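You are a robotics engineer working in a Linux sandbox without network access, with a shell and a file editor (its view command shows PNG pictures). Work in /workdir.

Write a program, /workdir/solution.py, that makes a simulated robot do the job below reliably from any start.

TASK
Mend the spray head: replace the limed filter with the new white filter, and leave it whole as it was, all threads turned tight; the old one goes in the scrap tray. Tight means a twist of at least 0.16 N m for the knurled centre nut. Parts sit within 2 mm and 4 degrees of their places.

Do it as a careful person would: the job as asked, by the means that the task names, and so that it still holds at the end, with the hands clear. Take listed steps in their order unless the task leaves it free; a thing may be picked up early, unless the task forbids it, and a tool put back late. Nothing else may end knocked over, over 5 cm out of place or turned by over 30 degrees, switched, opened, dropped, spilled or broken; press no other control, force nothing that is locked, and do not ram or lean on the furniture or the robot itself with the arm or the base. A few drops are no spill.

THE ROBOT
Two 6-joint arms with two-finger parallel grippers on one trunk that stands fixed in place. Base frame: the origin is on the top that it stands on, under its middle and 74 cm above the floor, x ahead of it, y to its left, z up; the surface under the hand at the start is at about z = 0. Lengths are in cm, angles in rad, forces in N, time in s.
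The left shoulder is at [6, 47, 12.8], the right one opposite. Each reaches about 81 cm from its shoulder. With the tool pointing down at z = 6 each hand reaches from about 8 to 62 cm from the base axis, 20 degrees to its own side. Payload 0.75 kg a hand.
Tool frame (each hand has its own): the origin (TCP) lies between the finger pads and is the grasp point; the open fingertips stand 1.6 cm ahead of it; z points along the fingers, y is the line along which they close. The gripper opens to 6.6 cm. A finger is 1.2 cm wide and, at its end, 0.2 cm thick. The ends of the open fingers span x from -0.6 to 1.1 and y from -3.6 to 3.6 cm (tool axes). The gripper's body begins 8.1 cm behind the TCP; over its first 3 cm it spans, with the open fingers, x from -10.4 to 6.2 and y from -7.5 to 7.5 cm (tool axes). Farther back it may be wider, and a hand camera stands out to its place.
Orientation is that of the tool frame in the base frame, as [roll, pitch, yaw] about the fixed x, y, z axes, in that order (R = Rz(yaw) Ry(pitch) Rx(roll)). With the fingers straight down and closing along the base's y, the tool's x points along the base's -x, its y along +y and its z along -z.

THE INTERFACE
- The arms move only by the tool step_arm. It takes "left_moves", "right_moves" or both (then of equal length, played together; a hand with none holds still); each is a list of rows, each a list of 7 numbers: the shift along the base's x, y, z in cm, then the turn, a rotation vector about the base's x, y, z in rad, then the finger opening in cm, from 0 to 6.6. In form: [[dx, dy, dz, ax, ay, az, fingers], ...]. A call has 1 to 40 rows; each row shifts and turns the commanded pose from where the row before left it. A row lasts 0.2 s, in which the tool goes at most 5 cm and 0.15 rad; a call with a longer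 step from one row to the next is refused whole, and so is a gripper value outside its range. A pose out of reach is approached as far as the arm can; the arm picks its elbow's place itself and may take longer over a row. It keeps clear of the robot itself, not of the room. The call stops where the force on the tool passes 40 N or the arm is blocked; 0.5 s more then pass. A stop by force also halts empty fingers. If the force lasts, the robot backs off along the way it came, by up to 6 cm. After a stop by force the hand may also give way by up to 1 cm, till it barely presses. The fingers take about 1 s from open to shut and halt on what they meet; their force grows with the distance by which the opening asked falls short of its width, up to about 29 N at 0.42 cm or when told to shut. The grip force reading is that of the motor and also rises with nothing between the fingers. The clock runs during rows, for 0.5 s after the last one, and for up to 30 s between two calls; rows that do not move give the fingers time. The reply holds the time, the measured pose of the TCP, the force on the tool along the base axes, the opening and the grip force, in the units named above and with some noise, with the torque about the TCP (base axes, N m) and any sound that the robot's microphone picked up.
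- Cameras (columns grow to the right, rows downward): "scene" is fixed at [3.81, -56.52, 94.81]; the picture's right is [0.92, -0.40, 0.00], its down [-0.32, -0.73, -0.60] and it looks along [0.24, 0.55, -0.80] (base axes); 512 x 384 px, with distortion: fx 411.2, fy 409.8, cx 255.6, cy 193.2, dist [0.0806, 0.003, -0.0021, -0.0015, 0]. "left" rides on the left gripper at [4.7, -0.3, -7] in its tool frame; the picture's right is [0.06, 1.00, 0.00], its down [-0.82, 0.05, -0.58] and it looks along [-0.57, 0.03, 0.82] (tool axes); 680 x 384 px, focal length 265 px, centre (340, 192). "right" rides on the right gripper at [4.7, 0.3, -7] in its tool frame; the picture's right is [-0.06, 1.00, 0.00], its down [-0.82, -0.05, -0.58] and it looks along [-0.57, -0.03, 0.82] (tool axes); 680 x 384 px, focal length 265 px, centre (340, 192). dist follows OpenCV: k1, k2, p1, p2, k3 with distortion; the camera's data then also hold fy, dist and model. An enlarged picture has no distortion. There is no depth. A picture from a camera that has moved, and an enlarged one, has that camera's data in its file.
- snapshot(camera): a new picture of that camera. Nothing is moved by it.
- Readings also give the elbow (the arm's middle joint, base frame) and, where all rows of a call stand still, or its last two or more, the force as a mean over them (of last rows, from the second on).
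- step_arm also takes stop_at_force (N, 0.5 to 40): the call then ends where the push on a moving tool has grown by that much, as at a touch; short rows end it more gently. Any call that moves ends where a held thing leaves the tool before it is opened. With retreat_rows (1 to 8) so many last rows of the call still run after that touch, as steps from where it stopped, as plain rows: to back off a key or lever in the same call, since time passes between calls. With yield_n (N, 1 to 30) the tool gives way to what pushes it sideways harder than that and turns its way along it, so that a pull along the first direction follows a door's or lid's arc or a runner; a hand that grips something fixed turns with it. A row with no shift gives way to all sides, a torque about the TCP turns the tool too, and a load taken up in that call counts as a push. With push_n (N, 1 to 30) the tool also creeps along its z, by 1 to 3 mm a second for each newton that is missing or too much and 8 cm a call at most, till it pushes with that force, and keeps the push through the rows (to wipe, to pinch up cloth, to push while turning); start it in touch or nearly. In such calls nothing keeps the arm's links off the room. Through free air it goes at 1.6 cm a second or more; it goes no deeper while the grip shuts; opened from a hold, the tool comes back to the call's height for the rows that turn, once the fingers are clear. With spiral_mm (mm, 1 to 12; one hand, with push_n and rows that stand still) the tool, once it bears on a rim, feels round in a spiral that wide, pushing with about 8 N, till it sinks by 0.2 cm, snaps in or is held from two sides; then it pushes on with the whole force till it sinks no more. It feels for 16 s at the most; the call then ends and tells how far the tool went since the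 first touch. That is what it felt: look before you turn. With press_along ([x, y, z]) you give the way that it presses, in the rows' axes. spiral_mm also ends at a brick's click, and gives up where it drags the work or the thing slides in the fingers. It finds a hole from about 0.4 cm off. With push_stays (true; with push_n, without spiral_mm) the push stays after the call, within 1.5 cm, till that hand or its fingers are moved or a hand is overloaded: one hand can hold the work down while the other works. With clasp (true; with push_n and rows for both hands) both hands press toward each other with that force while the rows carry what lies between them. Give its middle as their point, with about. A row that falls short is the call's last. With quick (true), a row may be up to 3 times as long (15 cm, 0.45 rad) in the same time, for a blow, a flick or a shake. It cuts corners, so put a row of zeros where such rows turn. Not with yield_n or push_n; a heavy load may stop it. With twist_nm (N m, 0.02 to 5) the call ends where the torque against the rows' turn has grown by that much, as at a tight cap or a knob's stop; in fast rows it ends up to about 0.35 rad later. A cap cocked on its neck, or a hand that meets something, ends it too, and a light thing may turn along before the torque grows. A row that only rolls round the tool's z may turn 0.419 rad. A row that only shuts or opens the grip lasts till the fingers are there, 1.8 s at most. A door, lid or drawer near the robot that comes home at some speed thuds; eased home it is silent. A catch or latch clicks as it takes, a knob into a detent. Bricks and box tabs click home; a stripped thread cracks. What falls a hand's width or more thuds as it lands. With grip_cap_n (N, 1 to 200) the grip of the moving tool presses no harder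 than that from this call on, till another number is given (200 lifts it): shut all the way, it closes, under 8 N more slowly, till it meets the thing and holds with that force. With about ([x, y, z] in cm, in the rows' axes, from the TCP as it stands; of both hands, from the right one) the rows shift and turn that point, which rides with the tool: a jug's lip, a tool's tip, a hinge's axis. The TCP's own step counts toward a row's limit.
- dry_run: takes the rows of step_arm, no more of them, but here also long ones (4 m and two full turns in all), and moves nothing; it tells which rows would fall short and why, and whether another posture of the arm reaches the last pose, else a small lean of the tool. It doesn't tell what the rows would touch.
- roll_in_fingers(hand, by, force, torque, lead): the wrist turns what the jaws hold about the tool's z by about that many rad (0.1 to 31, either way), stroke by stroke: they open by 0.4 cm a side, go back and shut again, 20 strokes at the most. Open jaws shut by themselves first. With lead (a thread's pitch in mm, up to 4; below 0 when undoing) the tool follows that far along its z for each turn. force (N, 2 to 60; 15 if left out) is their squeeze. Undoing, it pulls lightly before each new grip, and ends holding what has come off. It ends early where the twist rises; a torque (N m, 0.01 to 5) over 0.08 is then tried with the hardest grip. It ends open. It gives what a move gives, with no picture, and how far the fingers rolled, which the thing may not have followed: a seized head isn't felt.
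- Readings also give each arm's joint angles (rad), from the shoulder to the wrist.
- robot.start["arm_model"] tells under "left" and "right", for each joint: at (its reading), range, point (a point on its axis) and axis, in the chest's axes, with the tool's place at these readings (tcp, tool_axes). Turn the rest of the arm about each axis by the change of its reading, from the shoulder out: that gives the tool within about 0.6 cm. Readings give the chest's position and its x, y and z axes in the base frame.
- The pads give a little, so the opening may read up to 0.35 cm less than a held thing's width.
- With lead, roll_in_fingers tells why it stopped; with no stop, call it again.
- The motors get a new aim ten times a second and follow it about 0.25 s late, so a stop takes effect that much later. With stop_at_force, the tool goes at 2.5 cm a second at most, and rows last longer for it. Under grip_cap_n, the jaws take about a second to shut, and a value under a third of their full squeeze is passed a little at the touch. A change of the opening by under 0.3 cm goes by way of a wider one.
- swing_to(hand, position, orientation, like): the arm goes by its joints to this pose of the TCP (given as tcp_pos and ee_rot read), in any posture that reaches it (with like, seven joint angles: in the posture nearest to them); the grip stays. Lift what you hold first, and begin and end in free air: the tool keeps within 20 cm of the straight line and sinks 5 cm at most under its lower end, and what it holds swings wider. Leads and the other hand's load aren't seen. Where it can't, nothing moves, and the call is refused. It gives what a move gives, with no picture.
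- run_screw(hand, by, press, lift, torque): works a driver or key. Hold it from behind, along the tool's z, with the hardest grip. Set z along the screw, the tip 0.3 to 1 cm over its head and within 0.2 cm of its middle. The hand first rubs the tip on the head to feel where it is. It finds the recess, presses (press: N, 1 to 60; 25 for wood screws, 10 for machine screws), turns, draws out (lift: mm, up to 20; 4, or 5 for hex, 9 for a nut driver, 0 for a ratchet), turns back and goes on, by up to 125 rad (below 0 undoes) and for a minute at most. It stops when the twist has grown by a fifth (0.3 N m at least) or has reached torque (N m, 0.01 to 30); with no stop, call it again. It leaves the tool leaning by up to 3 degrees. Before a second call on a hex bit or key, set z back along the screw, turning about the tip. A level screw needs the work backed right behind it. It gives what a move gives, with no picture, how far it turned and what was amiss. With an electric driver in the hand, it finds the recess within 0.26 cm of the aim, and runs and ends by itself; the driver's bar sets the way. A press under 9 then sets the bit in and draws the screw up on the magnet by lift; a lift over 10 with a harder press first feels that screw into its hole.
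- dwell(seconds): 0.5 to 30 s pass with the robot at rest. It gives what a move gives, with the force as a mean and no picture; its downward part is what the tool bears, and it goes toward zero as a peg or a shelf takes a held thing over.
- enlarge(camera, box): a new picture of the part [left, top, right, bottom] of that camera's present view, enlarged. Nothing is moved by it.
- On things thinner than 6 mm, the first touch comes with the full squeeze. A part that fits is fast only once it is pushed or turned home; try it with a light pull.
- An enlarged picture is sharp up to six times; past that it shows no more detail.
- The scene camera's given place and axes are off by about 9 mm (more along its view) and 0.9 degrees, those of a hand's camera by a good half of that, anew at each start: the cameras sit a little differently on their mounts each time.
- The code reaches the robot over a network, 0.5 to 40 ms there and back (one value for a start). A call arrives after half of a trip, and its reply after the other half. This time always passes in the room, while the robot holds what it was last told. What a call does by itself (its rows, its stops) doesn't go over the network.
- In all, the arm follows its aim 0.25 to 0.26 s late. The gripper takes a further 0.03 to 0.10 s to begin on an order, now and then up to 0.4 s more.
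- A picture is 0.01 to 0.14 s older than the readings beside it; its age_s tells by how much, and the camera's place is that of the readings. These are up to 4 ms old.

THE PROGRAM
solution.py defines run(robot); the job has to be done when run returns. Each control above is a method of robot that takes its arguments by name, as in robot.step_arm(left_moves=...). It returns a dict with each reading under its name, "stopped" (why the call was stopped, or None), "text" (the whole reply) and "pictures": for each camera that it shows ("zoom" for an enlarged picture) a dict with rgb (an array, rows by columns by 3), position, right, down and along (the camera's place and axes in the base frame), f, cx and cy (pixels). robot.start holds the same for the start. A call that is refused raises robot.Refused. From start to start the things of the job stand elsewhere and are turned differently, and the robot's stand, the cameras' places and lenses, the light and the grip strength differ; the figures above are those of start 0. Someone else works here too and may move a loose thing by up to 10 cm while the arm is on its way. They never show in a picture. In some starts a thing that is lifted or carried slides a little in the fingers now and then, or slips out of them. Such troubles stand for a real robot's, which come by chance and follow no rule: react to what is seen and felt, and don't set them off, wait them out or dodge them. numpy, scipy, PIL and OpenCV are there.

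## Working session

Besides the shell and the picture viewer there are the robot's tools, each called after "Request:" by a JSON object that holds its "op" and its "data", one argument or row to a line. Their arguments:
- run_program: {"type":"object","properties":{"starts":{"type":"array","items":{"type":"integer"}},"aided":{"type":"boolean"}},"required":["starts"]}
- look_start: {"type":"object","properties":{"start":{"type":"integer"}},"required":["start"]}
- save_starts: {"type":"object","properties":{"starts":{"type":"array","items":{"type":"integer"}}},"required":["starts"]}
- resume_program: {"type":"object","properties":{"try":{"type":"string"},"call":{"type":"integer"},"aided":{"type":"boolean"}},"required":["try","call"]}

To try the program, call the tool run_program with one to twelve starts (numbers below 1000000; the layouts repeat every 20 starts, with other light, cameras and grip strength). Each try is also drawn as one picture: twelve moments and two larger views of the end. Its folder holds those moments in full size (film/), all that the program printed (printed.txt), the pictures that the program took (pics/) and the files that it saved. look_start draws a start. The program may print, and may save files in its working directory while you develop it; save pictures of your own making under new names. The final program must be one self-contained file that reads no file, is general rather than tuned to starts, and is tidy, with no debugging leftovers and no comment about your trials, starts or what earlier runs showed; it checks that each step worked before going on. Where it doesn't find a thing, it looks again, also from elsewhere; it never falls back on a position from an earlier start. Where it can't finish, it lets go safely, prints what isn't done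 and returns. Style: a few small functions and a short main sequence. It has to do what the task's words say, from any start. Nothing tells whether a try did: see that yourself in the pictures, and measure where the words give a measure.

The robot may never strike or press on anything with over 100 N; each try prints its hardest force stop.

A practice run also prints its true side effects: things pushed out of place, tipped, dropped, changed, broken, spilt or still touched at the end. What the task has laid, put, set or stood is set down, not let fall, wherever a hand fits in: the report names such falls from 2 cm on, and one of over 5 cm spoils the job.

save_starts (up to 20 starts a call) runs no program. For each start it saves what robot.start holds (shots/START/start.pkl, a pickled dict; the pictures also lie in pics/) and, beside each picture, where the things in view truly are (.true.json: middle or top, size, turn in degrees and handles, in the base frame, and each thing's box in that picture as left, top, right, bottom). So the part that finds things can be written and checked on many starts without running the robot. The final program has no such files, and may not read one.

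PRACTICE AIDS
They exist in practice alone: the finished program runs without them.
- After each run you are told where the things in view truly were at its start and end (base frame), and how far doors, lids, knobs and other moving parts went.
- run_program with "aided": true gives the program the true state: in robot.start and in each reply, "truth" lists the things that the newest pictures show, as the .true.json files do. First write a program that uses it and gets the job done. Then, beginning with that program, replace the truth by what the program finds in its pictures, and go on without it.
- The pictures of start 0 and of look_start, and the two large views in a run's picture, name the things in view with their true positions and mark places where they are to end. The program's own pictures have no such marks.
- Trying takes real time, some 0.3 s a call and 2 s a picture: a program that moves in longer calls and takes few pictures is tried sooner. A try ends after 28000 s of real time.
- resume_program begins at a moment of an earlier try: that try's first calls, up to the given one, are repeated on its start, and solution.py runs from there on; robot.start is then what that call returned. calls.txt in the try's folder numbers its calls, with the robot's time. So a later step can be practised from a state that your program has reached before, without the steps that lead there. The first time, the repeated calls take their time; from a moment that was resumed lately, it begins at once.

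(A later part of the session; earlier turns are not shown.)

```bash
cd /workdir; cat src/c_arm.py src/d_bench.py
```

```text
# ---------------------------------------------------------------- arms

class Chain:
    """The kinematics of an arm's six joints."""

    JOINTS = [0, 1, 3, 4, 5, 6]

    def __init__(self, start, hand):
        model, chest = start['arm_model'][hand], np.array(start['chest position'])
        self.zero, points, axes = (np.array(model[key])[self.JOINTS] for key in ('at', 'point', 'axis'))
        self.points, self.axes = points + chest, axes / np.linalg.norm(axes, axis=1, keepdims=True)
        self.tcp = model['tcp'] + chest
        self.tool = Rotation.from_matrix(np.transpose(model['tool_axes'])).as_matrix()
        self.roll_sense = np.sign(self.axes[5] @ self.tool[:, 2])

    def pose(self, angles):
        """The TCP, the tool's axes and the Jacobian."""
        rotation, shift, points, axes = np.eye(3), np.zeros(3), [], []
        for point, axis, step in zip(self.points, self.axes, turn(self.axes * (angles - self.zero)[:, None])):
            points.append(rotation @ point + shift)
            axes.append(rotation @ axis)
            rotation, shift = rotation @ step, shift + rotation @ (point - step @ point)
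        tcp = rotation @ self.tcp + shift
        return tcp, rotation @ self.tool, np.hstack([np.cross(axes, tcp - points), axes]).T

    def solve(self, place, axes, angles):
        """The joint angles for a pose, in the posture of the given ones."""
        for _ in range(80):
            tcp, tool, jacobian = self.pose(angles)
            change = np.linalg.solve(jacobian, np.r_[place - tcp, turn_between(tool, axes)])
            angles = angles + change / max(1, np.abs(change[:5]).max() / 0.2)
            if np.abs(change).max() < 1e-6:
                return np.r_[angles[:5], (angles[5] + np.pi) % (2 * np.pi) - np.pi]
        raise Stuck('a place is out of reach')


class Arm:
    """An arm with its camera. tcp and axes are its readings, corrected by the calibration."""

    # How far friction holds each joint back; the shoulder's share grows with the reach.
    FRICTION, FRICTION_PER_CM = np.array([3, 0, 7.5, 1, 3.5, 2.5]) * 1e-3, np.array([0, 0.42, 0, 0, 0, 0]) * 1e-3
    ROLL_LIMIT = 2.85

    def __init__(self, robot, hand):
        self.robot, self.hand, self.chain = robot, hand, Chain(robot.start, hand)
        self.shoulder = self.chain.points[1]
        self.offsets, self.rise, self.calibrated = np.zeros(6), 0.0, False
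        self.sag = np.array([0, -1, -7, 0, 0, 0]) * 1e-3
        self.opening, self.held = WIDE_OPEN, None
        self.read(robot.start)
        self.picture = robot.start['pictures'][hand]
        self.lens = (self.picture['position'] - self.tcp) @ self.axes
        self.lens_axes = self.axes.T @ axes_of(self.picture)
        self.reset_aim()

    def read(self, reply):
        place, turned, angles, self.gap, force, torque = (reply[f'{self.hand}_{name}'] for name in (
            'tcp_pos', 'ee_rot', 'joint angles', 'finger_gap', 'contact_force', 'wrist_torque'))
        self.measured = np.array(place), Rotation.from_euler('xyz', turned).as_matrix()
        self.angles = self.chain.solve(*self.measured, np.array(angles)[Chain.JOINTS])
        self.lift, self.twist = force[2], torque[2]
        self.tcp, self.axes = self.true_pose(self.angles)

    def reset_aim(self):
        """Rows are relative to the commanded pose: set that to a known one. Only in free air."""
        self.aim = self.measured
        turned = Rotation.from_matrix(self.aim[1]).as_euler('xyz')
        self.read(self.robot.swing_to(hand=self.hand, position=self.aim[0].tolist(), orientation=turned.tolist()))

    def true_pose(self, angles):
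        tcp, axes, _ = self.chain.pose(angles + self.offsets)
        return tcp + UP * self.rise, axes

    def look(self, centre, radius):
        view = View(self.picture, self.tcp + self.axes @ self.lens, self.axes @ self.lens_axes)
        return view.enlarged(self.robot, self.hand, centre, radius)

    def look_in_hand(self, centre, radius):
        """A view that is given in the tool's frame."""
        return View(self.picture, self.lens, self.lens_axes).enlarged(self.robot, self.hand, centre, radius)

    def find_lens(self):
        """Tell from the open fingers where the camera sits on its mount."""
        shift = find_fingers(self.look_in_hand(UP * FINGER_TIP, 4.5), self.gap)
        if shift is not None:
            self.lens = self.lens - shift
        return shift is not None

    def calibrate(self, sightings):
        """Fit the joints' offsets and the camera's tilt to sightings of marks on one thing, and return its place.

        A sighting is the joint angles, the mark in the tool's frame, and the mark from the thing's place on the table.
        """
        def misses(values):
            self.offsets, self.rise = values[:6], values[6]
            found = []
            for angles, seen, mark in sightings:
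                tcp, axes = self.true_pose(angles)
                ray = seen - self.lens
                off = seen + np.cross(values[7:10], seen - tip) - (mark + [*values[10:], 0] - tcp) @ axes
                found.append((off - 0.8 * ray * (off @ ray) / (ray @ ray)) * 12 / np.linalg.norm(ray))
            return np.concatenate(found)

        def costs(values):
            return np.r_[misses(values) / 0.03, values / spread, (self.true_pose(self.angles)[0] - self.measured[0]) / 0.4]

        tip = UP * FINGER_TIP
        spread = np.array([0.04, 0.03, 0.03, 0.06, 0.06, 0.06, 0.4, 0.007, 0.007, 0.007, 100, 100])
        values = least_squares(costs, np.zeros(12), x_scale=spread).x
        if np.abs(misses(values)).max() > 0.15:
            self.offsets, self.rise = np.zeros(6), 0.0
            raise Stuck('the pictures of the calibration disagree')
        swing = turn(values[7:10])
        self.lens, self.lens_axes = tip + swing @ (self.lens - tip), swing @ self.lens_axes
        self.tcp, self.axes = self.true_pose(self.angles)
        self.calibrated = True
        return np.array([*values[10:], 0])

    def send(self, rows, **options):
        """Play rows of shift and turn. Returns whether they were stopped short."""
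        for first in range(0, len(rows), 40):
            chunk = np.array(rows[first:first + 40], float)
            reply = self.robot.step_arm(**{f'{self.hand}_moves': [[*row, self.opening] for row in chunk.tolist()]}, **options)
            self.read(reply)
            for row in chunk:
                self.aim = self.aim[0] + row[:3], turn(row[3:]) @ self.aim[1]
            if reply['stopped']:
                self.aim = self.measured
            if self.held and (self.gap < 2 * self.held.radius - 0.7 or 'left the tool' in str(reply['stopped'])):
                part, self.held = self.held, None
                part.foot = at(self.tcp, 0)
                raise Stuck(f'the {part.name} is not in the fingers')
            if reply['stopped']:
                return True
        return False

    def nearest(self, place):
        """The place, or the nearest one at its height that the hand reaches pointing down."""
        reach = np.sqrt(59.2 ** 2 - (place[2] + 20 - self.shoulder[2]) ** 2)
        return at(self.shoulder + (place - self.shoulder) * min(1, reach / apart(place, self.shoulder)), place[2])

    def heading(self, place):
        return np.arctan2(*(place - self.shoulder)[1::-1])

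    def turns_to(self, place, yaw):
        """Whether the wrist's roll reaches this yaw at that place."""
        return abs((yaw - self.heading(place) + np.pi) % (2 * np.pi) - np.pi) < self.ROLL_LIMIT - 0.2

    def move(self, place, axes, speed=4.0):
        """Go straight toward a pose. Each joint is aimed past its goal by its sag and its friction."""
        before, aimed = self.angles, self.chain.solve(*self.aim, self.angles)
        goal = self.chain.solve(self.nearest(place) - UP * self.rise, axes, before + self.offsets) - self.offsets
        need = goal - before
        way = np.sign(need) * (np.abs(need) > 0.0015)
        weight = self.FRICTION_PER_CM * apart(place, self.shoulder)
        sag, friction = self.sag - weight, self.FRICTION + weight
        lead = way * sag + 0.8 * friction
        lead = np.where(np.abs(need) < 0.05, np.maximum(lead, way * (aimed - before)), lead)
        command = np.where(way, goal + way * lead, aimed)
        shift = self.chain.pose(command)[0] - self.aim[0]
        swing = np.linalg.norm(self.turns(aimed, command, 4), axis=1).sum()
        count = int(max(np.linalg.norm(shift) / speed, swing / 0.135)) + 1
        if self.send([np.r_[shift / count, step] for step in self.turns(aimed, command, count)]):
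            raise Stuck(f'the {self.hand} arm was stopped on its way')
        went = self.angles - before
        free = (way * went > 0.004) & (np.abs(goal - self.angles) < 0.03) & (abs(self.lift) < 6)
        self.sag += 0.4 * free * (command - self.angles - way * friction - sag)

    def turns(self, start, end, count):
        axes = [self.chain.pose(angles)[1] for angles in np.linspace(start, end, count + 1)]
        return [turn_between(a, b) for a, b in zip(axes, axes[1:])]

    def settle(self, place, axes, within=0.08, speed=2.5):
        """Move until the hand is over the place, and about at its height."""
        goal = self.nearest(place)
        for _ in range(6):
            off = max(apart(self.tcp, goal), abs(self.tcp[2] - goal[2]) / 2, 7 * np.linalg.norm(turn_between(self.axes, axes)))
            if off < within:
                return
            self.move(place, axes, speed)

    def lower(self, place, axes):
        """Creep down to a place. Returns whether something held the hand up before it got there."""
        free = self.lift
        for _ in range(int((self.tcp[2] - place[2]) / 0.4) + 4):
            if self.tcp[2] < place[2] + 0.08:
                return False
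            self.move(at(place, max(place[2], self.tcp[2] - 0.55)), axes, 0.4)
            if self.lift > max(free, 1.5) + 4.5:
                break
        return self.tcp[2] > place[2] + 0.08

    def feel_in(self):
        """Feel round with a light push until the held part sinks into its place."""
        self.send([np.zeros(6)] * 2, push_n=8, spiral_mm=3)

    def comes_off(self):
        """Pull lightly. Returns whether the held part follows."""
        height = self.tcp[2]
        self.move(self.tcp + UP * 0.7, self.axes, 0.3)
        return self.tcp[2] > height + 0.4

    def rise_to(self, z):
        """Go straight up; slowly at first, where a part may still be on the stud."""
        place, axes = self.tcp, self.axes
        for height, speed in ((place[2] + 2, 0.7), (z, 2.5)):
            if self.tcp[2] < z - 1:
                self.move(at(place, min(z, height)), axes, speed)

    def travel(self, place, yaw):
        """Go to a place by way of the carrying height, in a bow round the post."""
        if apart(self.tcp, place) > 1.5 or abs(yaw - yaw_of(self.axes)) > 0.2:
            self.rise_to(CARRY)
            for point, heading in ((self.tcp, yaw_of(self.axes)), (place, yaw)):
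                if np.hypot(*point[:2]) < 16:
                    self.move(at(point * 17 / np.hypot(*point[:2]), max(CARRY, point[2])), down(heading))
        self.move(at(place, max(CARRY, place[2])), down(yaw))

    def park(self):
        self.travel(at(self.shoulder + [22, 0, 0], SURVEY + 2), 0)

    def spin(self, angle, rate=0.41, **options):
        """Roll the wrist, as far as its range allows; above 0 is clockwise from above. Returns how far, and if stopped."""
        before = self.angles[5] * self.chain.roll_sense
        angle = np.clip(angle, -self.ROLL_LIMIT - before, self.ROLL_LIMIT - before)
        count = int(abs(angle) / rate) + 1
        stopped = self.send([np.r_[0, 0, 0, self.aim[1][:, 2] * angle / count]] * count, **options)
        return self.angles[5] * self.chain.roll_sense - before, stopped

    def open(self, opening=WIDE_OPEN):
        self.held, self.opening = None, min(opening, WIDE_OPEN)
        self.send([np.zeros(6)])

    def grip(self, part):
        self.opening = 0.0
        self.send([np.zeros(6)])
        if not -0.45 < self.gap - 2 * part.radius < 0.25:
            self.open(2 * part.radius + 1)
            raise Stuck(f'the fingers did not close on the {part.name}')
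        self.held = part


# ---------------------------------------------------------------- the bench

class Part:
    """A ring-shaped part. seat is the height of its foot in the head, grip that of the TCP over its foot."""

    def __init__(self, name, colour, radius, bore, height, seat=0.0, grip=0.0):
        self.name, self.colour, self.radius, self.bore = name, colour, radius, bore
        self.height, self.seat, self.grip = height, seat, grip
        self.flank = TAN if colour is TAN else GREY
        self.outline = np.vstack([circle(radius)] + [circle(bore, count=24)] * (bore > 0))
        self.face = circle((radius + bore) / 2, count=12)[:, :3]
        self.foot, self.bias = None, np.zeros(3)
        self.lying, self.yaw = False, 0.0

    @property
    def top(self):
        return self.foot + UP * self.height


def gripper_points(opening):
    """Points on the underside of the gripper, in the tool's frame."""
    fingers = [(np.clip(x, -2.5, 2.5), side * (opening / 2 + y), FINGER_TIP - h)
               for h in (0, 0.6, 1.2, 1.8, 2.4, 3, 4, 5, 6, 7.5) for side in (-1, 1)
               for x in (-0.3 - 0.22 * h, FINGER_X, 0.85 + 0.25 * h) for y in (0, 0.25 + 0.39 * h)]
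    rail = grid((0, 0, -8.1), (2.3, 7.5, 0), (2.3, 1.5, 1))
    housing = grid((-6.4, 0, -9.0), (4, 2.5, 0), (2, 1.25, 1))
    camera = grid((4.7, 0, -7.0), (1.5, 1.3, 0), (1.5, 1.3, 1))
    return np.vstack([fingers, rail, housing, camera])


class Bench:
    """Where things are, and where the hands and the parts have room."""

    # The vice's base, tabs, jaws, spindle and handle: x and y range from the head's axis, and height.
    VICE = [(-3.5, 3.5, -5, 5, 1.5), (-1.1, 1.1, -7.3, 7.3, 0.8), (-3, 3, -2.6, 2.6, 4.6),
            (3, 5.9, -0.5, 0.5, 3.9), (5.2, 5.75, -3.1, 3.1, 3.6)]
    SCREWS = np.array([(0, -6.19, 0.8), (0, 6.19, 0.8)])

    def __init__(self, robot):
        self.robot = robot
        self.arms = [Arm(robot, 'left'), Arm(robot, 'right')]
        self.nut = Part('nut', GREY, 1.31, 0.425, 1.4, 11.8, 1.95)
        self.rose = Part('rose', DARK_GREY, 2.68, 0.55, 1.4, 10.4, 2.3)
        self.shell = Part('shell', GREY, 2.65, 2.36, 3.0, 7.8, 2.7)
        self.old = Part('limed filter', TAN, 1.63, 0.535, 2.5, 7.8, 2.75)
        self.new = Part('new filter', CYAN, 1.63, 0.535, 2.5, 7.8, 2.75)
        self.new.bias = self.old.bias
        self.parts = [self.nut, self.rose, self.shell, self.old, self.new]
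        self.crown = Part('spray head', GREY, 1.31, 0.425, 1.4, 11.8)
        self.crown.outline = np.vstack([self.nut.outline, circle(self.rose.radius, -1.4)])
        self.head = self.tray = self.leaflet = self.overview = None
        picture = robot.start['pictures']['scene']
        self.scene = View(picture, np.array(picture['position']), axes_of(picture))

    @property
    def main(self):
        """The arm that works on the head."""
        return self.arms[0]

    def look(self, centre, radius):
        return self.scene.enlarged(self.robot, 'scene', centre, radius)

    def clear_for(self, arm):
        """Park the other arm."""
        for other in self.arms:
            if other is not arm and abs(other.tcp[1] - other.shoulder[1]) > 5:
                other.park()

    def arm_for(self, place):
        return self.main if apart(self.main.shoulder, place) < 56 else min(self.arms, key=lambda arm: apart(arm.shoulder, place))

    def in_reach(self, place):
        return 13 < apart(self.arm_for(place).shoulder, place) < 58

    def hover(self, place, z=CARRY, yaw=0):
        """Bring a hand over a place, and return its arm."""
        arm = self.arm_for(place)
        self.clear_for(arm)
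        arm.opening = WIDE_OPEN
        arm.travel(at(place, z), yaw)
        return arm

    def views(self, around):
        """One view after the other: from the scene camera, then from the hands over all the bench."""
        for centre, radius in ((at(around, 0), 16), (np.array([22.0, 0, 0]), 40)):
            self.clear_for(None)
            yield self.look(centre, radius)
        stations = [np.array([x, y, 0]) for y in (-38, -22, -6, 6, 22, 38) for x in (12, 22, 32)]
        for station in sorted(stations, key=lambda place: apart(place, around)):
            for yaw in (0, self.arm_for(station).heading(station)):
                yield self.hover(station, SURVEY, yaw).look(station, 100)

    def unexplained(self, view, part, points):
        """Which points are seen neither against another round thing nor against the leaflet with its drawings."""
        rounds = [other.top for other in self.parts if other is not part and other.foot is not None]
        free = np.all([apart(view.pixels(points), view.pixels(middle)) > 1.3 * view.scale(middle)
                       for middle in (*rounds, self.head + UP * 8, *(self.head + self.SCREWS))], 0)
        for share in np.linspace(0, 0.7, 15):
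            free &= self.before_leaflet(points + share * (view.position - points)) > 0
        return free

    def before_leaflet(self, points):
        if self.leaflet is None:
            return np.full(points.shape[:-1], np.inf)
        x, y, z = np.moveaxis((points - self.leaflet[0]) @ self.leaflet[1], -1, 0)
        return np.max([z / LEAFLET_SLOPE - x - 0.7, np.abs(y) - LEAFLET_HALF - 2, z - 27.5], 0)

    def on_head(self, part):
        return apart(part.foot, self.head) < 1 and part.foot[2] > 5

    def room(self, points, but=None):
        """For each point, the room between it and all things but one."""
        def over(aside, top):
            return np.maximum(aside, z - top)

        x, y, z = np.moveaxis(points - self.head, -1, 0)
        gaps = [over(np.max([x0 - x, x - x1, y0 - y, y - y1], 0), top) for x0, x1, y0, y1, top in self.VICE]
        rounds = [(self.head, 2.8, 8.3), (self.head, 0.5, STUD_TOP), ((0, 0), 5.2, 11), ((0, 0), 3.2, 100)]
        rounds += [(part.foot, part.radius, part.top[2]) for part in self.parts if part is not but and part.foot is not None]
        gaps += [over(apart(points, centre) - radius, top) for centre, radius, top in rounds]
        if self.tray is not None:
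            gaps.append(over(np.abs(apart(points, self.tray) - 6.3) - 1.5, 3.3))
        return np.min([*gaps, self.before_leaflet(points)], 0)

    def best_yaw(self, arm, part, place, opening):
        """The yaw that leaves the gripper most room with the part's axis and the TCP's height at place, and that room."""
        yaws = np.array([yaw for yaw in np.arange(-31, 32) * 0.1 if arm.turns_to(place, yaw)])
        points = gripper_points(opening) - [FINGER_X, 0, 0]
        room = self.room(place + np.array([points @ down(yaw).T for yaw in yaws]), part).min(1)
        best = np.argmax(np.minimum(room, 2.5) - 0.08 * np.abs(yaws) + (np.abs(yaws - part.yaw) < 0.05))
        return yaws[best], room[best]

    def plan_grip(self, arm, part):
        """The yaw, the opening and the TCP's height over the part's foot for taking it."""
        plans = []
        for spare, grip in ((1.6, part.grip), (0.8, part.grip), (0.8, part.height + 0.9)):
            opening = min(2 * part.radius + spare, WIDE_OPEN)
            yaw, room = self.best_yaw(arm, part, part.foot + UP * grip, opening)
            if self.on_head(part) or room > 0.6:
                return 0.0 if self.on_head(part) else yaw, opening, grip
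            plans.append((room, yaw, opening, grip))
        return max(plans)[1:]

    def way_out(self, part):
        """The sideways shift that frees a part from what overhangs it."""
        shifts = np.vstack([np.zeros(3), circle(1.5, count=12)[:, :3]])
        room = self.room(part.foot + shifts[:, None] + circle(part.radius, 0.5)[:, :3], part).min(1)
        return shifts[0] if room[0] > 0.5 or self.on_head(part) else shifts[room.argmax()]

    def spots(self, arms, reach):
        spots = BENCH[::3, ::3].reshape(-1, 3)
        spots = spots[np.all([(apart(spots, arm.shoulder) < reach) & (apart(spots, arm.shoulder) > 25) for arm in arms], 0)]
        return spots[(spots[:, 0] > 8) & (apart(spots, self.tray) > 8)]

    def tilted_room(self, part, place, yaw, tilt):
        return self.room(place + (gripper_points(WIDE_OPEN) - PINCH) @ down(yaw, tilt).T, part).min()

    def turning_place(self, arm, part):
        """A place and a yaw with room to tilt the gripper both ways; aslant to the arm, so that its wrist stays bent."""
        def merit(place):
            room = min(self.tilted_room(part, place[0] + UP, place[1], tilt) for tilt in (TILT_BACK, TILT_AHEAD))
            return min(room, 3.5) - 0.05 * apart(place[0], self.head)

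        return max(((spot, arm.heading(spot) + swing) for spot in self.spots([arm], 45) for swing in (-1.5, -0.8, 0.8, 1.5)), key=merit)

    def free_spot(self, part, arms):
        """A place near the head where these arms can set the part down and take it up again."""
        spots = self.spots(arms, 53)
        ring = circle(part.radius, 0.5, 12)[:, :3]
        points = gripper_points(min(2 * part.radius + 1.6, WIDE_OPEN)) - [0, 0, part.grip]
        room = np.max([self.room(spots[:, None] + points @ down(yaw).T, part).min(1) - 0.2 * abs(yaw)
                       for yaw in np.arange(-3, 4) * 0.8], 0)
        room = np.minimum(room, self.room(spots[:, None] + ring, part).min(1) - 1)
        score = np.minimum(room, 3.5) - 0.06 * apart(spots, self.head)
        score += 0.5 * coloured(self.overview.colours(spots[:, None] + 1.5 * ring * [1, 1, 0]), WOOD).mean(1)
        if len(arms) == 1:
            score -= 1.5 * np.all([apart(spots, arm.shoulder) < 59 for arm in self.arms], 0)
        if room[score.argmax()] < 0.3:
            raise Stuck(f'there is no room to set the {part.name} down')
        return spots[score.argmax()]
```

```bash
cd /workdir; cat src/e_job.py
```

```text
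# ---------------------------------------------------------------- finding things

def sight(arm, part, reach, depth=0.8, allowed=None):
    """Look at a part with the hand's camera and note where it is. Returns how far it leans."""
    view = arm.look(part.top, part.radius + reach + 0.6)
    found = find_face(view, part, part.top, (reach, reach, depth), 0.04, allowed)
    if found is None:
        raise Stuck(f'the {part.name} is not where it was')
    part.foot = found[0] - UP * part.height
    return np.hypot(*found[1][:2, 2])


def calibrate(bench, arm, part, z):
    """Look at a part, whose top is at height z, from several poses, and calibrate the arm by that."""
    screw = Part('screw', GREY, 0.48, 0, 0.8)
    marks = list(bench.SCREWS) * (part is bench.crown)
    yaw = 0 if marks else bench.plan_grip(arm, part)[0]
    sightings = []
    for height, swing in ((24, 0), (20, 1.0), (20, -1.0), (17.5 if marks else 12, 0)):
        if swing and not (arm.turns_to(part.foot, yaw + swing) and bench.room(
                at(part.foot, height) + gripper_points(WIDE_OPEN) @ down(yaw + swing).T, part).min() > 1):
            swing = 0
        arm.move(at(part.foot, height), down(yaw + swing))
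        view = arm.look(part.top, 4.5)
        found = find_face(view, part, part.top, (2, 2, 1.2), lean=0.06)
        if found is None:
            raise Stuck(f'the {part.name} is not where it was')
        part.foot = found[0] - UP * part.height
        sightings.append((arm.angles, (found[0] - arm.tcp) @ arm.axes, UP * z))
        for mark in marks * (not swing):
            found = find_face(view, screw, at(part.foot, 0) + mark, (2, 2, 0))
            if found is not None:
                sightings.append((arm.angles, (found[0] - arm.tcp) @ arm.axes, mark))
    part.foot = at(arm.calibrate(sightings), z - part.height)


def find_colour(bench, name, colour, z, area, around):
    for view in bench.views(around):
        for place in find_patches(view, colour, z, area):
            return place
    raise Stuck(f'the {name} is nowhere to be seen')


def find_head(bench):
    """Find the spray head, and calibrate the nearer arm and the scene camera on it."""
    crown = bench.crown
    crown.foot = at(find_colour(bench, 'vice', BLUE, 2.5, (20, 250), np.array([24.0, 8, 0])), crown.seat)
    bench.clear_for(None)
    in_scene = find_face(bench.look(crown.top, 11), crown, crown.top, (7, 7, 0))
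    if in_scene is not None:
        crown.foot = at(in_scene[0], crown.seat)
    bench.arms.sort(key=lambda arm: apart(arm.shoulder, crown.foot) - 6 * (arm.hand == 'left'))
    bench.main.travel(at(crown.foot, SURVEY), 0)
    sight(bench.main, crown, 5, 1.2)
    bench.head = at(crown.foot, 0)
    calibrate(bench, bench.main, crown, crown.seat + crown.height)
    bench.head = at(crown.foot, 0)
    if in_scene is not None:
        bench.scene.position += at(bench.head - in_scene[0], 0)
    for part in bench.parts[:4]:
        part.foot = at(bench.head, part.seat)


def examine(bench, arm, part, place, reach):
    """Look for a part near a place on the table, standing or lying. Returns whether it is there."""
    view = arm.look(place + UP, part.radius + reach + 1)
    found = find_face(view, part, at(place, part.height), (reach, reach, 0.8), 0.04, bench.unexplained)
    if found is not None:
        part.foot, part.lying = found[0] - UP * part.height, False
    else:
        found = find_lying(view, part, at(place, part.radius), reach)
        if found is not None:
            part.foot, part.lying = at(found[0], 0), True
            part.yaw = found[1] + np.pi * round((part.yaw - found[1]) / np.pi)
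    return found is not None


def likely_places(bench, view, part):
    """Places on the table where a view shows what may be the part."""
    found = find_face(view, part, np.array([22, 0, part.height]), (28, 50, 0), allowed=bench.unexplained)
    if found is not None:
        yield at(found[0], 0)
    z = 1.8 * part.radius
    for place in find_patches(view, part.flank, z, (0.6, 3 * part.radius * part.height)):
        if bench.unexplained(view, part, place + UP * z) and bench.room(place + UP, part) > 0.5 and bench.in_reach(place):
            yield place


def locate(bench, part):
    """Find a part anew: on the stud if it was last known near it, or else anywhere on the table."""
    around = bench.head if part.foot is None else part.foot
    if apart(around, bench.head) < 6:
        top = at(bench.head, part.seat + part.height + 1.2)
        found = find_face(bench.hover(bench.head).look(top, 5), part, top, (0.9, 0.9, 1.7), lean=0.1)
        if found is not None and found[0][2] > top[2] - 1.7:
            part.foot, part.lying = found[0] - UP * part.height, False
            return
    tried = []
    for view in chain([bench.hover(around).look(at(around, 0), 100)], bench.views(around)):
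        for place in likely_places(bench, view, part):
            if sum(apart(place, other) < 2 for other in tried) < 2:
                tried.append(place)
                if examine(bench, bench.hover(place), part, place, 4):
                    return
    raise Stuck(f'the {part.name} is nowhere to be seen')


def find_tray(bench):
    bench.tray = find_colour(bench, 'scrap tray', *TRAY, bench.head if bench.tray is None else bench.tray)


def survey(bench):
    for arm in bench.arms:
        arm.park()
        if not arm.find_lens():
            arm.move(arm.tcp - [5, 0, 0], down(0.5))
            if not arm.find_lens():
                raise Stuck(f'the {arm.hand} camera does not show its fingers')
    bench.overview = bench.look(np.array([26.0, 6, 0]), 38)
    find_head(bench)
    bench.leaflet = find_leaflet(bench.overview)
    bench.tray = next(iter(find_patches(bench.overview, *TRAY)), None)
    if bench.tray is None:
        find_tray(bench)
    found = find_face(bench.overview, bench.new, np.array([22, 0, bench.new.height]), (28, 50, 0), allowed=bench.unexplained)
    if found is None:
        locate(bench, bench.new)
    else:
        bench.new.foot = at(found[0], 0)


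# ---------------------------------------------------------------- moving parts

def upright(arm, yaw):
    """Look at the held part. Returns tool axes that hold it upright and the TCP's place from its foot, or None."""
    part = arm.held
    guess = np.array([FINGER_X, 0, part.grip - part.height + 0.2])
    found = find_face(arm.look_in_hand(guess, part.radius + 1.3), part, guess, (0.9, 0.25, 1.2), lean=0.1)
    if found is None:
        return None
    lean = np.arcsin(found[1][0, 2])
    lean = np.clip(lean, -0.3, 0.3) * (abs(lean) > 0.055)
    axes = down(yaw, -lean)
    return axes, UP * part.height - axes @ found[0] + part.bias


def learn_bias(arm, foot):
    """A part's place is known when it is first held on the head: note how far off it is seen, for putting it back."""
    pose = not arm.held.bias.any() and upright(arm, yaw_of(arm.axes))
    if pose:
        arm.held.bias[:] = np.clip(arm.tcp - pose[1] - foot, -0.4, 0.4)


def pick(bench, arm, part):
    """Take a part from the head or the table and lift it clear."""
    bench.clear_for(arm)
    arm.opening = WIDE_OPEN
    arm.travel(part.foot, bench.plan_grip(arm, part)[0])
    if not bench.on_head(part):
        sight(arm, part, 4, 0.4, bench.unexplained)
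        if not arm.calibrated:
            calibrate(bench, arm, part, part.height)
    yaw, opening, grip = bench.plan_grip(arm, part)
    axes = down(yaw)
    if not bench.on_head(part):
        arm.travel(part.foot, yaw)
        arm.opening = opening
        arm.move(at(part.foot, 11) - FINGER_X * axes[:, 0], axes, 2.5)
        sight(arm, part, 1.5)
    arm.opening = opening
    inset = axes[:, 0] * (0.05 if part is bench.nut else FINGER_X)
    arm.settle(part.top + UP * 3 - inset, axes, 0.25)
    sight(arm, part, 1)
    if bench.on_head(part) and part.foot[2] < part.seat + 0.3:
        part.foot[2] = part.seat
    arm.settle(part.top + UP * 2 - inset, axes, 0.12)
    if not arm.lower(part.foot + UP * grip - inset, axes):
        arm.settle(part.foot + UP * grip - inset, axes, 0.09)
    elif arm.tcp[2] > part.foot[2] + grip + 0.4:
        raise Stuck(f'the fingers met something on their way to the {part.name}')
    arm.grip(part)
    if bench.on_head(part):
        learn_bias(arm, at(bench.head, part.seat))
    shift = bench.way_out(part)
    if shift.any():
        arm.move(arm.tcp + shift + UP * 0.25, axes, 0.4)
    arm.rise_to(CARRY)


def set_down(bench, arm, place):
    """Stand the held part at a place and let go."""
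    part = arm.held
    opening = min(2 * part.radius + 1, WIDE_OPEN)
    yaw = bench.best_yaw(arm, part, place + UP * part.grip, opening)[0]
    arm.travel(place, yaw)
    axes, offset = upright(arm, yaw) or (down(yaw), UP * (part.grip + 0.5))
    arm.move(place + offset + UP * 7, axes, 2.5)
    arm.settle(place + offset + UP * 1.6, axes, 0.4)
    arm.lower(place + offset - UP * 1.5, axes)
    if arm.tcp[2] > place[2] + offset[2] + 1.2:
        raise Stuck(f'something is in the way of the {part.name}')
    part.foot, part.yaw = at(arm.tcp - offset, place[2]), yaw
    arm.open(opening)
    arm.rise_to(CARRY)


def quarter_turn(bench, part):
    """Take a part from the table, tilt it so that the end which points along its yaw rises, and put it down again."""
    def merit(pose):
        return min(bench.tilted_room(part, middle, *pose), 1) + 0.5 * pose[1] + 0.5 * (pose[0] == part.yaw)

    arm, middle = bench.hover(part.foot), at(part.foot, part.radius if part.lying else 0.95)
    yaws = [yaw for yaw in (part.yaw, part.yaw + np.pi) if arm.turns_to(middle, yaw)]
    part.yaw, tilt = max(((yaw, share * TILT_BACK) for yaw in yaws for share in (0, 0.5, 1)), key=merit)
    axes = down(part.yaw, tilt)
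    arm.travel(middle, part.yaw)
    arm.opening = min(2 * part.radius + 1.4, WIDE_OPEN)
    arm.move(middle + UP * 10 - axes @ PINCH, axes)
    arm.settle(part.top + UP * 3.5 - axes @ PINCH, axes, 0.2)
    if not examine(bench, arm, part, part.foot, 1.5) or abs(np.sin(part.yaw - yaw_of(axes))) > 0.2:
        raise Stuck(f'the {part.name} is not where it was')
    arm.settle(part.top + UP * 3 - axes @ PINCH, axes, 0.15)
    arm.lower(at(part.foot, middle[2]) - axes @ PINCH, axes)
    arm.grip(part)
    place, part.yaw = bench.turning_place(arm, part)
    arm.rise_to(CARRY)
    arm.travel(place, part.yaw)
    axes = down(part.yaw, TILT_AHEAD)
    arm.move(place + UP * 10 - axes @ PINCH, axes)
    arm.settle(place + UP * (part.radius + 2) - axes @ PINCH, axes, 0.3)
    arm.lower(place - axes @ PINCH, axes)
    part.foot = place
    arm.open(2 * part.radius + 1)
    arm.rise_to(12)
    arm.move(at(place, CARRY), down(part.yaw))


def slide_on(bench, arm, depth):
    """Bring the held part down over the stud until its foot is at this height. Returns how much deeper it went."""
    yaw = yaw_of(arm.axes)
    pose = upright(arm, yaw)
    if pose is None:
        raise Stuck(f'the {arm.held.name} sits badly in the fingers')
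    axes, offset = pose
    arm.settle(at(bench.head, STUD_TOP + 1.5) + offset, axes, 0.15)
    for attempt in range(6):
        if attempt % 2:
            arm.feel_in()
        else:
            arm.settle(at(bench.head, min(STUD_TOP, arm.tcp[2] - offset[2]) + 0.6) + offset, axes, 0.07)
            arm.lower(at(bench.head, depth - 0.6) + offset, axes)
        axes, offset = upright(arm, yaw) or (axes, offset)
        if arm.tcp[2] - offset[2] < depth + 0.15:
            return depth + offset[2] - arm.tcp[2]
    raise Stuck(f'the {arm.held.name} does not go on')


def fetch(bench, part, goal):
    """Get a part into a hand that reaches the goal, by way of a place between the arms if need be. Returns that arm."""
    first, last = bench.arm_for(part.foot), bench.arm_for(goal)
    if first is not last and (bench.on_head(part) or apart(last.shoulder, part.foot) > 56):
        pick(bench, first, part)
        set_down(bench, first, bench.free_spot(part, bench.arms))
    pick(bench, last, part)
    return last


def set_aside(bench, part):
    if bench.on_head(part):
        pick(bench, bench.main, part)
        set_down(bench, bench.main, bench.free_spot(part, [bench.main]))


def sight_tray(bench, arm):
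    found = find_patches(arm.look(bench.tray, 100), *TRAY)
    if not found:
        raise Stuck('the scrap tray is not where it was')
    bench.tray = found[0]


def scrap(bench, part):
    """Stand a part in the scrap tray unless it is there already, and see that it is."""
    if apart(part.foot, bench.tray) > 3:
        arm = fetch(bench, part, bench.tray)
        for _ in range(3):
            arm.travel(bench.tray, 0)
            sight_tray(bench, arm)
            if apart(arm.tcp, bench.tray) < 2:
                break
        set_down(bench, arm, at(bench.tray, TRAY_FLOOR))
    arm = bench.hover(bench.tray)
    sight(arm, part, 3)
    sight_tray(bench, arm)
    if apart(part.foot, bench.tray) > 3:
        raise Stuck(f'the {part.name} is not in the scrap tray')


def fit(bench, part):
    arm = fetch(bench, part, bench.head)
    arm.travel(bench.head, 0)
    slide_on(bench, arm, part.seat)
    part.foot = at(bench.head, part.seat)
    arm.open(2 * part.radius + 1.2)
    arm.move(at(bench.head, STUD_TOP + 3), down(0), 1.5)
    lean = sight(arm, part, 0.6)
    if apart(part.foot, bench.head) > 0.3 or part.foot[2] > part.seat + 0.3 or lean > 0.06:
        raise Stuck(f'the {part.name} does not sit right')
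    part.foot = at(bench.head, part.seat)


# ---------------------------------------------------------------- the nut

def approach_nut(bench):
    arm, nut = bench.hover(bench.head), bench.nut
    nut.foot = at(bench.head, np.clip(nut.foot[2], nut.seat, nut.seat + RISE_PER_RAD * THREAD))
    arm.opening = 4.2
    arm.settle(nut.top + UP * 2, down(0), 0.15)
    arm.lower(nut.foot + UP * (nut.grip + 0.15), down(0))
    return arm


def regrip(arm, nut, way):
    """Let go of the nut, wind the wrist back for a stroke this way, and grip again."""
    if arm.held:
        arm.open(3.8)
    arm.spin(-way * 7)
    height = np.clip(nut.foot[2], nut.seat + 0.05, nut.seat + RISE_PER_RAD * THREAD)
    arm.settle(at(nut.foot, height + nut.grip), down(yaw_of(arm.axes)), 0.1)
    arm.grip(nut)


def stroke(arm, nut, angle, **options):
    """Turn the held nut and keep count of its height. Returns whether the twist stopped it."""
    turned, stopped = arm.spin(angle, **options)
    nut.foot[2] -= RISE_PER_RAD * turned
    return stopped


def undo(bench, nut):
    if not bench.on_head(nut):
        return
    arm = approach_nut(bench)
    for _ in range(12):
        regrip(arm, nut, -1)
        stroke(arm, nut, -7)
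        learn_bias(arm, nut.foot)
        if nut.foot[2] > nut.seat + RISE_PER_RAD * (THREAD + 1) and arm.comes_off():
            arm.rise_to(CARRY)
            set_down(bench, arm, bench.free_spot(nut, [arm]))
            return
    raise Stuck('the nut does not come off')


def start_nut(bench, nut):
    """Set the nut on the stud and give it a first stroke."""
    arm = fetch(bench, nut, bench.head)
    arm.travel(bench.head, 0)
    arm.spin(-7)
    if slide_on(bench, arm, nut.seat + RISE_PER_RAD * THREAD) > 0.4:
        # Both faces of the nut look alike, but it only takes the thread one way up.
        arm.rise_to(CARRY)
        place, yaw = bench.turning_place(arm, nut)
        set_down(bench, arm, place)
        nut.yaw = yaw
        quarter_turn(bench, nut)
        raise Stuck('the nut slid past the start of the thread, so it is being turned over')
    nut.foot = at(bench.head, nut.seat + RISE_PER_RAD * THREAD)
    stroke(arm, nut, 7, twist_nm=0.13)
    return arm


def tighten(arm, nut):
    """Turn on in small steps. Returns whether the nut got tight; the twist's reading includes the wrist's friction."""
    twists = []
    while len(twists) < 16 and arm.angles[5] * arm.chain.roll_sense < arm.ROLL_LIMIT - 0.1:
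        stroke(arm, nut, 0.12, rate=0.06)
        twists.append(arm.twist)
        if len(twists) > 1 and np.mean(twists[-2:]) > 0.31 or len(twists) > 7 and min(twists[-8:]) > 0.25:
            return True
    return False


def do_up(bench, nut):
    arm = approach_nut(bench) if bench.on_head(nut) else start_nut(bench, nut)
    for _ in range(11):
        regrip(arm, nut, 1)
        if stroke(arm, nut, 7, twist_nm=0.13) and tighten(arm, nut):
            break
    else:
        raise Stuck('the nut does not get tight')
    arm.open(4.2)
    arm.rise_to(CARRY)
    arm.reset_aim()
    if nut.foot[2] > nut.seat + 0.15:
        undo(bench, nut)
        raise Stuck('the nut binds too early')
    sight(arm, nut, 1)
    if nut.foot[2] > nut.seat + 0.5:
        raise Stuck('the nut is not home')


# ---------------------------------------------------------------- the job

def let_go(bench):
    """Leave both hands empty and raised."""
    for arm in bench.arms:
        if arm.held is bench.nut and apart(arm.tcp, bench.head) < 1 and not arm.comes_off():
            arm.open(4.2)
        elif not arm.held:
            arm.open(arm.opening + 0.5)
        arm.rise_to(CARRY)
        arm.reset_aim()
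        if arm.held:
            set_down(bench, arm, bench.free_spot(arm.held, [arm]))


def recover(bench, part):
    """Find a part, and stand it up if it lies on its side."""
    for _ in range(3):
        locate(bench, part)
        if not part.lying:
            return
        quarter_turn(bench, part)
    raise Stuck(f'the {part.name} does not stay standing')


def withdraw(bench):
    let_go(bench)
    for arm in bench.arms:
        arm.park()


def persist(bench, step, *parts):
    """Do a step; after a mishap, look for its part and begin it again. Returns whether it got done."""
    for attempt in range(8):
        try:
            if attempt:
                let_go(bench)
                for part in parts:
                    recover(bench, part)
                if step is scrap:
                    find_tray(bench)
            step(bench, *parts)
            return True
        except (Stuck, bench.robot.Refused) as trouble:
            print(f'Trouble: {trouble}.')
    return False


def run(robot):
    bench = Bench(robot)
    steps = [('find the things', survey),
             ('undo the nut', undo, bench.nut),
             ('take the rose off', set_aside, bench.rose),
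             ('take the shell off', set_aside, bench.shell),
             ('put the limed filter in the scrap tray', scrap, bench.old),
             ('fit the new filter', fit, bench.new),
             ('fit the shell', fit, bench.shell),
             ('fit the rose', fit, bench.rose),
             ('do the nut up tight', do_up, bench.nut),
             ('see that the limed filter is still in the tray', scrap, bench.old)]
    while steps and persist(bench, *steps[0][1:]):
        del steps[0]
    left = [step[0] for step in steps] + ['take the hands away'] * (not persist(bench, withdraw))
    print(f'Not done: {"; ".join(left)}.' if left else 'The spray head is mended.')
```

```bash
cd /workdir; cat dev/hooks.py; ls runs/030_start115 | head -30; grep -n "PRINT\|TRUTH" runs/030_start115/log.txt | cut -c1-250 | head -60
```

```text
# ================= DEV HOOKS
import sys as _sys, time as _time, pickle as _pickle, functools as _ft, traceback as _tb
from PIL import Image as _Image
np.set_printoptions(precision=2, suppress=True, linewidth=200, legacy='1.25')
_S = dict(t=0.0, n=0, calls=0, truth={}, depth=0, view=None)
_LOG = open('log.txt', 'w', buffering=1)
def _log(*a, show=False):
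    s = f"{_S['t']:6.1f} #{_S['calls']:<4d}" + '  ' * _S['depth'] + ' '.join(str(x) for x in a)
    _LOG.write(s + '\n')
    if show: _print(s)
_print = print
def print(*a): _log('PRINT', *a, show=True)
_NAMES = {'nut': 'knurled centre nut', 'spray head': 'knurled centre nut', 'rose': 'spray rose', 'shell': 'chrome shell', 'limed filter': 'limed filter', 'new filter': 'white filter'}
class _Robot:
    def __init__(s, r): s.r = r; s.start = r.start; s.Refused = r.Refused
    def __getattr__(s, name):
        def call(**kw):
            reply = getattr(s.r, name)(**kw); _S['calls'] += 1
            _S['t'] = reply.get('time_s', _S['t'])
            if reply.get('truth') and name in ('enlarge', 'snapshot'):
                _S['truth'] = {t['name']: t for t in reply['truth'] if 'centre' in t}
                for k, t in _S['truth'].items():
                    o = _S.setdefault('seen', {}).get(k); _S['seen'][k] = t
                    if o and (np.linalg.norm(np.subtract(o['centre'], t['centre'])) > 0.5 or abs(o.get('tilt', 0) - t.get('tilt', 0)) > 3): _log('TRUTH', k, o['centre'], '->', t['centre'], 'tilt', t.get('tilt'), 'yaw', t.get('yaw'))
            if reply.get('stopped'): _log('STOPPED', reply['stopped'], show='torque grew' not in reply['stopped'] and 'it sank and' not in reply['stopped'])
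            for l in str(reply.get('text', '')).splitlines():
                if 'sound' in l.lower() or 'heard' in l.lower(): _log('SOUND', l[:200], show=True)
            return reply
        return call
def _tr(part):
    t = _S['truth'].get(_NAMES.get(part.name))
    return t and (np.array(t['centre']) + UP * part.height / 2, t.get('tilt'), t.get('yaw'))
def _save(view, tag, outline=None):
    _S['n'] += 1; name = f"v{_S['n']:03d}_{tag.replace(' ', '_')}"
    im = view.rgb.copy()
    if outline is not None:
        for u, v in view.pixels(outline[:, :3]):
            if abs(u) < 5000 and abs(v) < 5000: cv2.circle(im, (int(u * 16), int(v * 16)), 18, (255, 0, 0), -1, cv2.LINE_AA, 4)
    _Image.fromarray(im).save(name + '.jpg', quality=88)
    return name
_fit_outline = fit_outline
def fit_outline(*a, **k):
    r = _fit_outline(*a, **k)
    if not _S.get('share') or r[2] > _S['share']: _S['share'] = r[2]; _S['fit'] = r
    return r
_find_face = find_face
def find_face(view, part, guess, reach, lean=0.02, allowed=None):
    _S['share'] = _S['fit'] = None; t = _time.process_time()
    r = _find_face(view, part, guess, reach, lean, allowed); f = _S['fit']
    name = _save(view, part.name, f and placed(part.outline, f[0], f[1]))
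    _pickle.dump(dict(rgb=cv2.imencode('.png', view.rgb)[1], position=view.position, axes=view.axes, f=view.f, middle=view.middle, part=part.name, guess=guess, reach=reach, lean=lean, found=r, truth=_S['truth']), open(name + '.pkl', 'wb'))
    tr = _tr(part)
    _log('face', name, 'None' if r is None else r[0], 'share', _S['share'] and round(_S['share'], 2), 'lean', r and np.degrees(r[1][:2, 2]).round(1), 'off guess', r and r[0] - guess, 'err', tr and r and r[0] - tr[0], 'tilt', tr and tr[1], 'cpu', round(_time.process_time() - t, 1))
    return r
_find_lying = find_lying
def find_lying(view, part, guess, reach):
    _S['share'] = _S['fit'] = None; r = _find_lying(view, part, guess, reach); tr = _S['truth'].get(_NAMES.get(part.name))
    _log('lying', _save(view, 'lying'), r, 'share', _S['share'], tr and (tr['centre'], tr['tilt'], tr['yaw'])); return r
_find_patch = find_patches
def find_patches(view, colour, z, area):
    r = _find_patch(view, colour, z, area); t = _S['truth'].get('scrap tray')
    _log('patch', _save(view, 'patch'), r, t and colour is RED and t['centre']); return r
def _wrap(owner, name, show=False, after=None):
    f = getattr(owner, name) if owner else globals()[name]
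    @_ft.wraps(f)
    def g(*a, **k):
        args = [getattr(x, 'name', getattr(x, 'hand', x)) for x in a if not isinstance(x, Bench) and not callable(x) and not (isinstance(x, np.ndarray) and x.ndim > 1) and not isinstance(x, (list, View))]
        if not after: _log('>', name, *args, show=show)
        _S['depth'] += 1
        try: r = f(*a, **k)
        except Stuck as e: _log('!', name, e); raise
        finally: _S['depth'] -= 1
        if after: _log(name, *args, after(r, *a, **k), show=show)
        return r
    setattr(owner, name, g) if owner else globals().__setitem__(name, g)
def _state(r, s, *a, **k): return f'-> {r} tcp {s.tcp} tilt {np.degrees(s.axes[:2, 2]).round(1)} Fz {s.lift} Tz {s.twist} gap {s.gap} q6 {s.angles[5]:.2f}'
_wrap(Arm, 'move', after=lambda r, s, place, axes, *a, **k: f'{"creep" if k.get("creep") else ""} err {s.tcp - s.nearest(place)} rot {np.degrees(turn_between(axes, s.axes)).round(1)} Fz {s.lift} gap {s.gap}')
for _n in ('spin', 'grip', 'open', 'lower', 'feel_in', 'comes_off'): _wrap(Arm, _n, after=_state)
_wrap(Arm, 'calibrate', False, lambda r, s, S: f'{r} n {len(S)} offsets {np.degrees(s.offsets)} rise {s.rise:.2f} lens {s.lens}')
_wrap(Arm, 'find_lens', after=lambda r, s: f'{r} {s.lens} share {_S["share"]:.2f}')
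for _n in ('plan_grip', 'best_yaw', 'free_spot', 'way_out', 'turning_place'): _wrap(Bench, _n, after=lambda r, *a: r)
_wrap(None, 'find_leaflet', after=lambda r, *a: r and (r[0], r[1][:, 0]))
_wrap(None, 'upright', after=lambda r, *a: r and f'{a[0].held.name} tilt {np.degrees(r[0][:2, 2]).round(1)} foot in tool {-r[1] @ r[0]} bias {a[0].held.bias} foot {a[0].tcp - r[1]} Fz {a[0].lift}')
for _n in ('pick', 'set_down', 'slide_on', 'calibrate', 'tighten', 'quarter_turn'): _wrap(None, _n)
for _n in ('survey', 'undo', 'set_aside', 'scrap', 'fit', 'do_up', 'locate', 'find_tray', 'let_go'): _wrap(None, _n)
_send = Arm.send; _J = []
def _send2(s, rows, **k):
    before = s.angles
    try: return _send(s, rows, **k)
    finally: _J.append((s.hand, before, s.chain.solve(*s.aim, s.angles), s.angles, s.lift, s.held and s.held.name, len(rows), s.tcp, s.sag.copy()))
Arm.send = _send2
_run = run
def run(robot):
    try: _run(_Robot(robot))
    except Exception: _log(_tb.format_exc()[-300:] if not isinstance(_sys.exc_info()[1], Stuck) else 'FAILED ' + str(_sys.exc_info()[1]), show=True)
    _pickle.dump(_J, open('J.pk', 'wb'))
    _log('END cpu', round(_time.process_time()), show=True)
J.pk
calls.txt
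film
film.png
log.txt
pics
printed.txt
solution.py
v001_patch.jpg
v002_spray_head.jpg
v002_spray_head.pkl
v003_spray_head.jpg
v003_spray_head.pkl
v004_spray_head.jpg
v004_spray_head.pkl
v005_screw.jpg
v005_screw.pkl
v006_screw.jpg
v006_screw.pkl
v007_spray_head.jpg
v007_spray_head.pkl
v008_spray_head.jpg
v008_spray_head.pkl
v009_spray_head.jpg
v009_spray_head.pkl
v010_screw.jpg
v010_screw.pkl
v011_screw.jpg
v011_screw.pkl
v012_patch.jpg
84: 113.8 #69        TRUTH knurled centre nut [15.8, 14.0, 12.6] -> [25.0, 29.2, 17.3] tilt 0 yaw -60.0
105: 128.1 #81      TRUTH knurled centre nut [25.0, 29.2, 17.3] -> [25.2, 29.4, 0.7] tilt 0 yaw -62.0
122: 138.8 #91        TRUTH spray rose [15.8, 14.1, 11.1] -> [23.4, 22.9, 17.1] tilt 0 yaw -51.0
143: 152.6 #103     TRUTH spray rose [23.4, 22.9, 17.1] -> [23.7, 23.4, 0.7] tilt 0 yaw -50.0
161: 164.3 #114       TRUTH chrome shell [15.8, 14.1, 9.3] -> [8.4, 21.5, 17.4] tilt 0 yaw -90.0
182: 177.3 #126     TRUTH chrome shell [8.4, 21.5, 17.4] -> [8.8, 21.7, 1.5] tilt 0 yaw -90.0
200: 187.6 #137       TRUTH limed filter [15.8, 13.9, 9.1] -> [11.9, 3.6, 17.1] tilt 0 yaw -90.0
220: 206.7 #151     TRUTH limed filter [11.9, 3.6, 17.1] -> [11.9, 3.6, 1.3] tilt 0 yaw -90.0
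263: 243.4 #181 PRINT Trouble: INJECTED drop of the limed filter at [11.38  1.71  0.  ] tilt 0.4.
279: 263.4 #193 PRINT Trouble: the right arm was stopped on its way.
293: 276.4 #203 PRINT Trouble: the right arm was stopped on its way.
310: 292.2 #215 PRINT Trouble: the right arm was stopped on its way.
325: 307.9 #226 PRINT Trouble: the right arm was stopped on its way.
339: 320.9 #236 PRINT Trouble: the right arm was stopped on its way.
353: 333.9 #246 PRINT Trouble: the right arm was stopped on its way.
367: 346.9 #256 PRINT Trouble: the right arm was stopped on its way.
373: 352.4 #262 PRINT Not done: put the limed filter in the scrap tray; fit the new filter; fit the shell; fit the rose; do the nut up tight; see that the limed filter is still in the tray.
```

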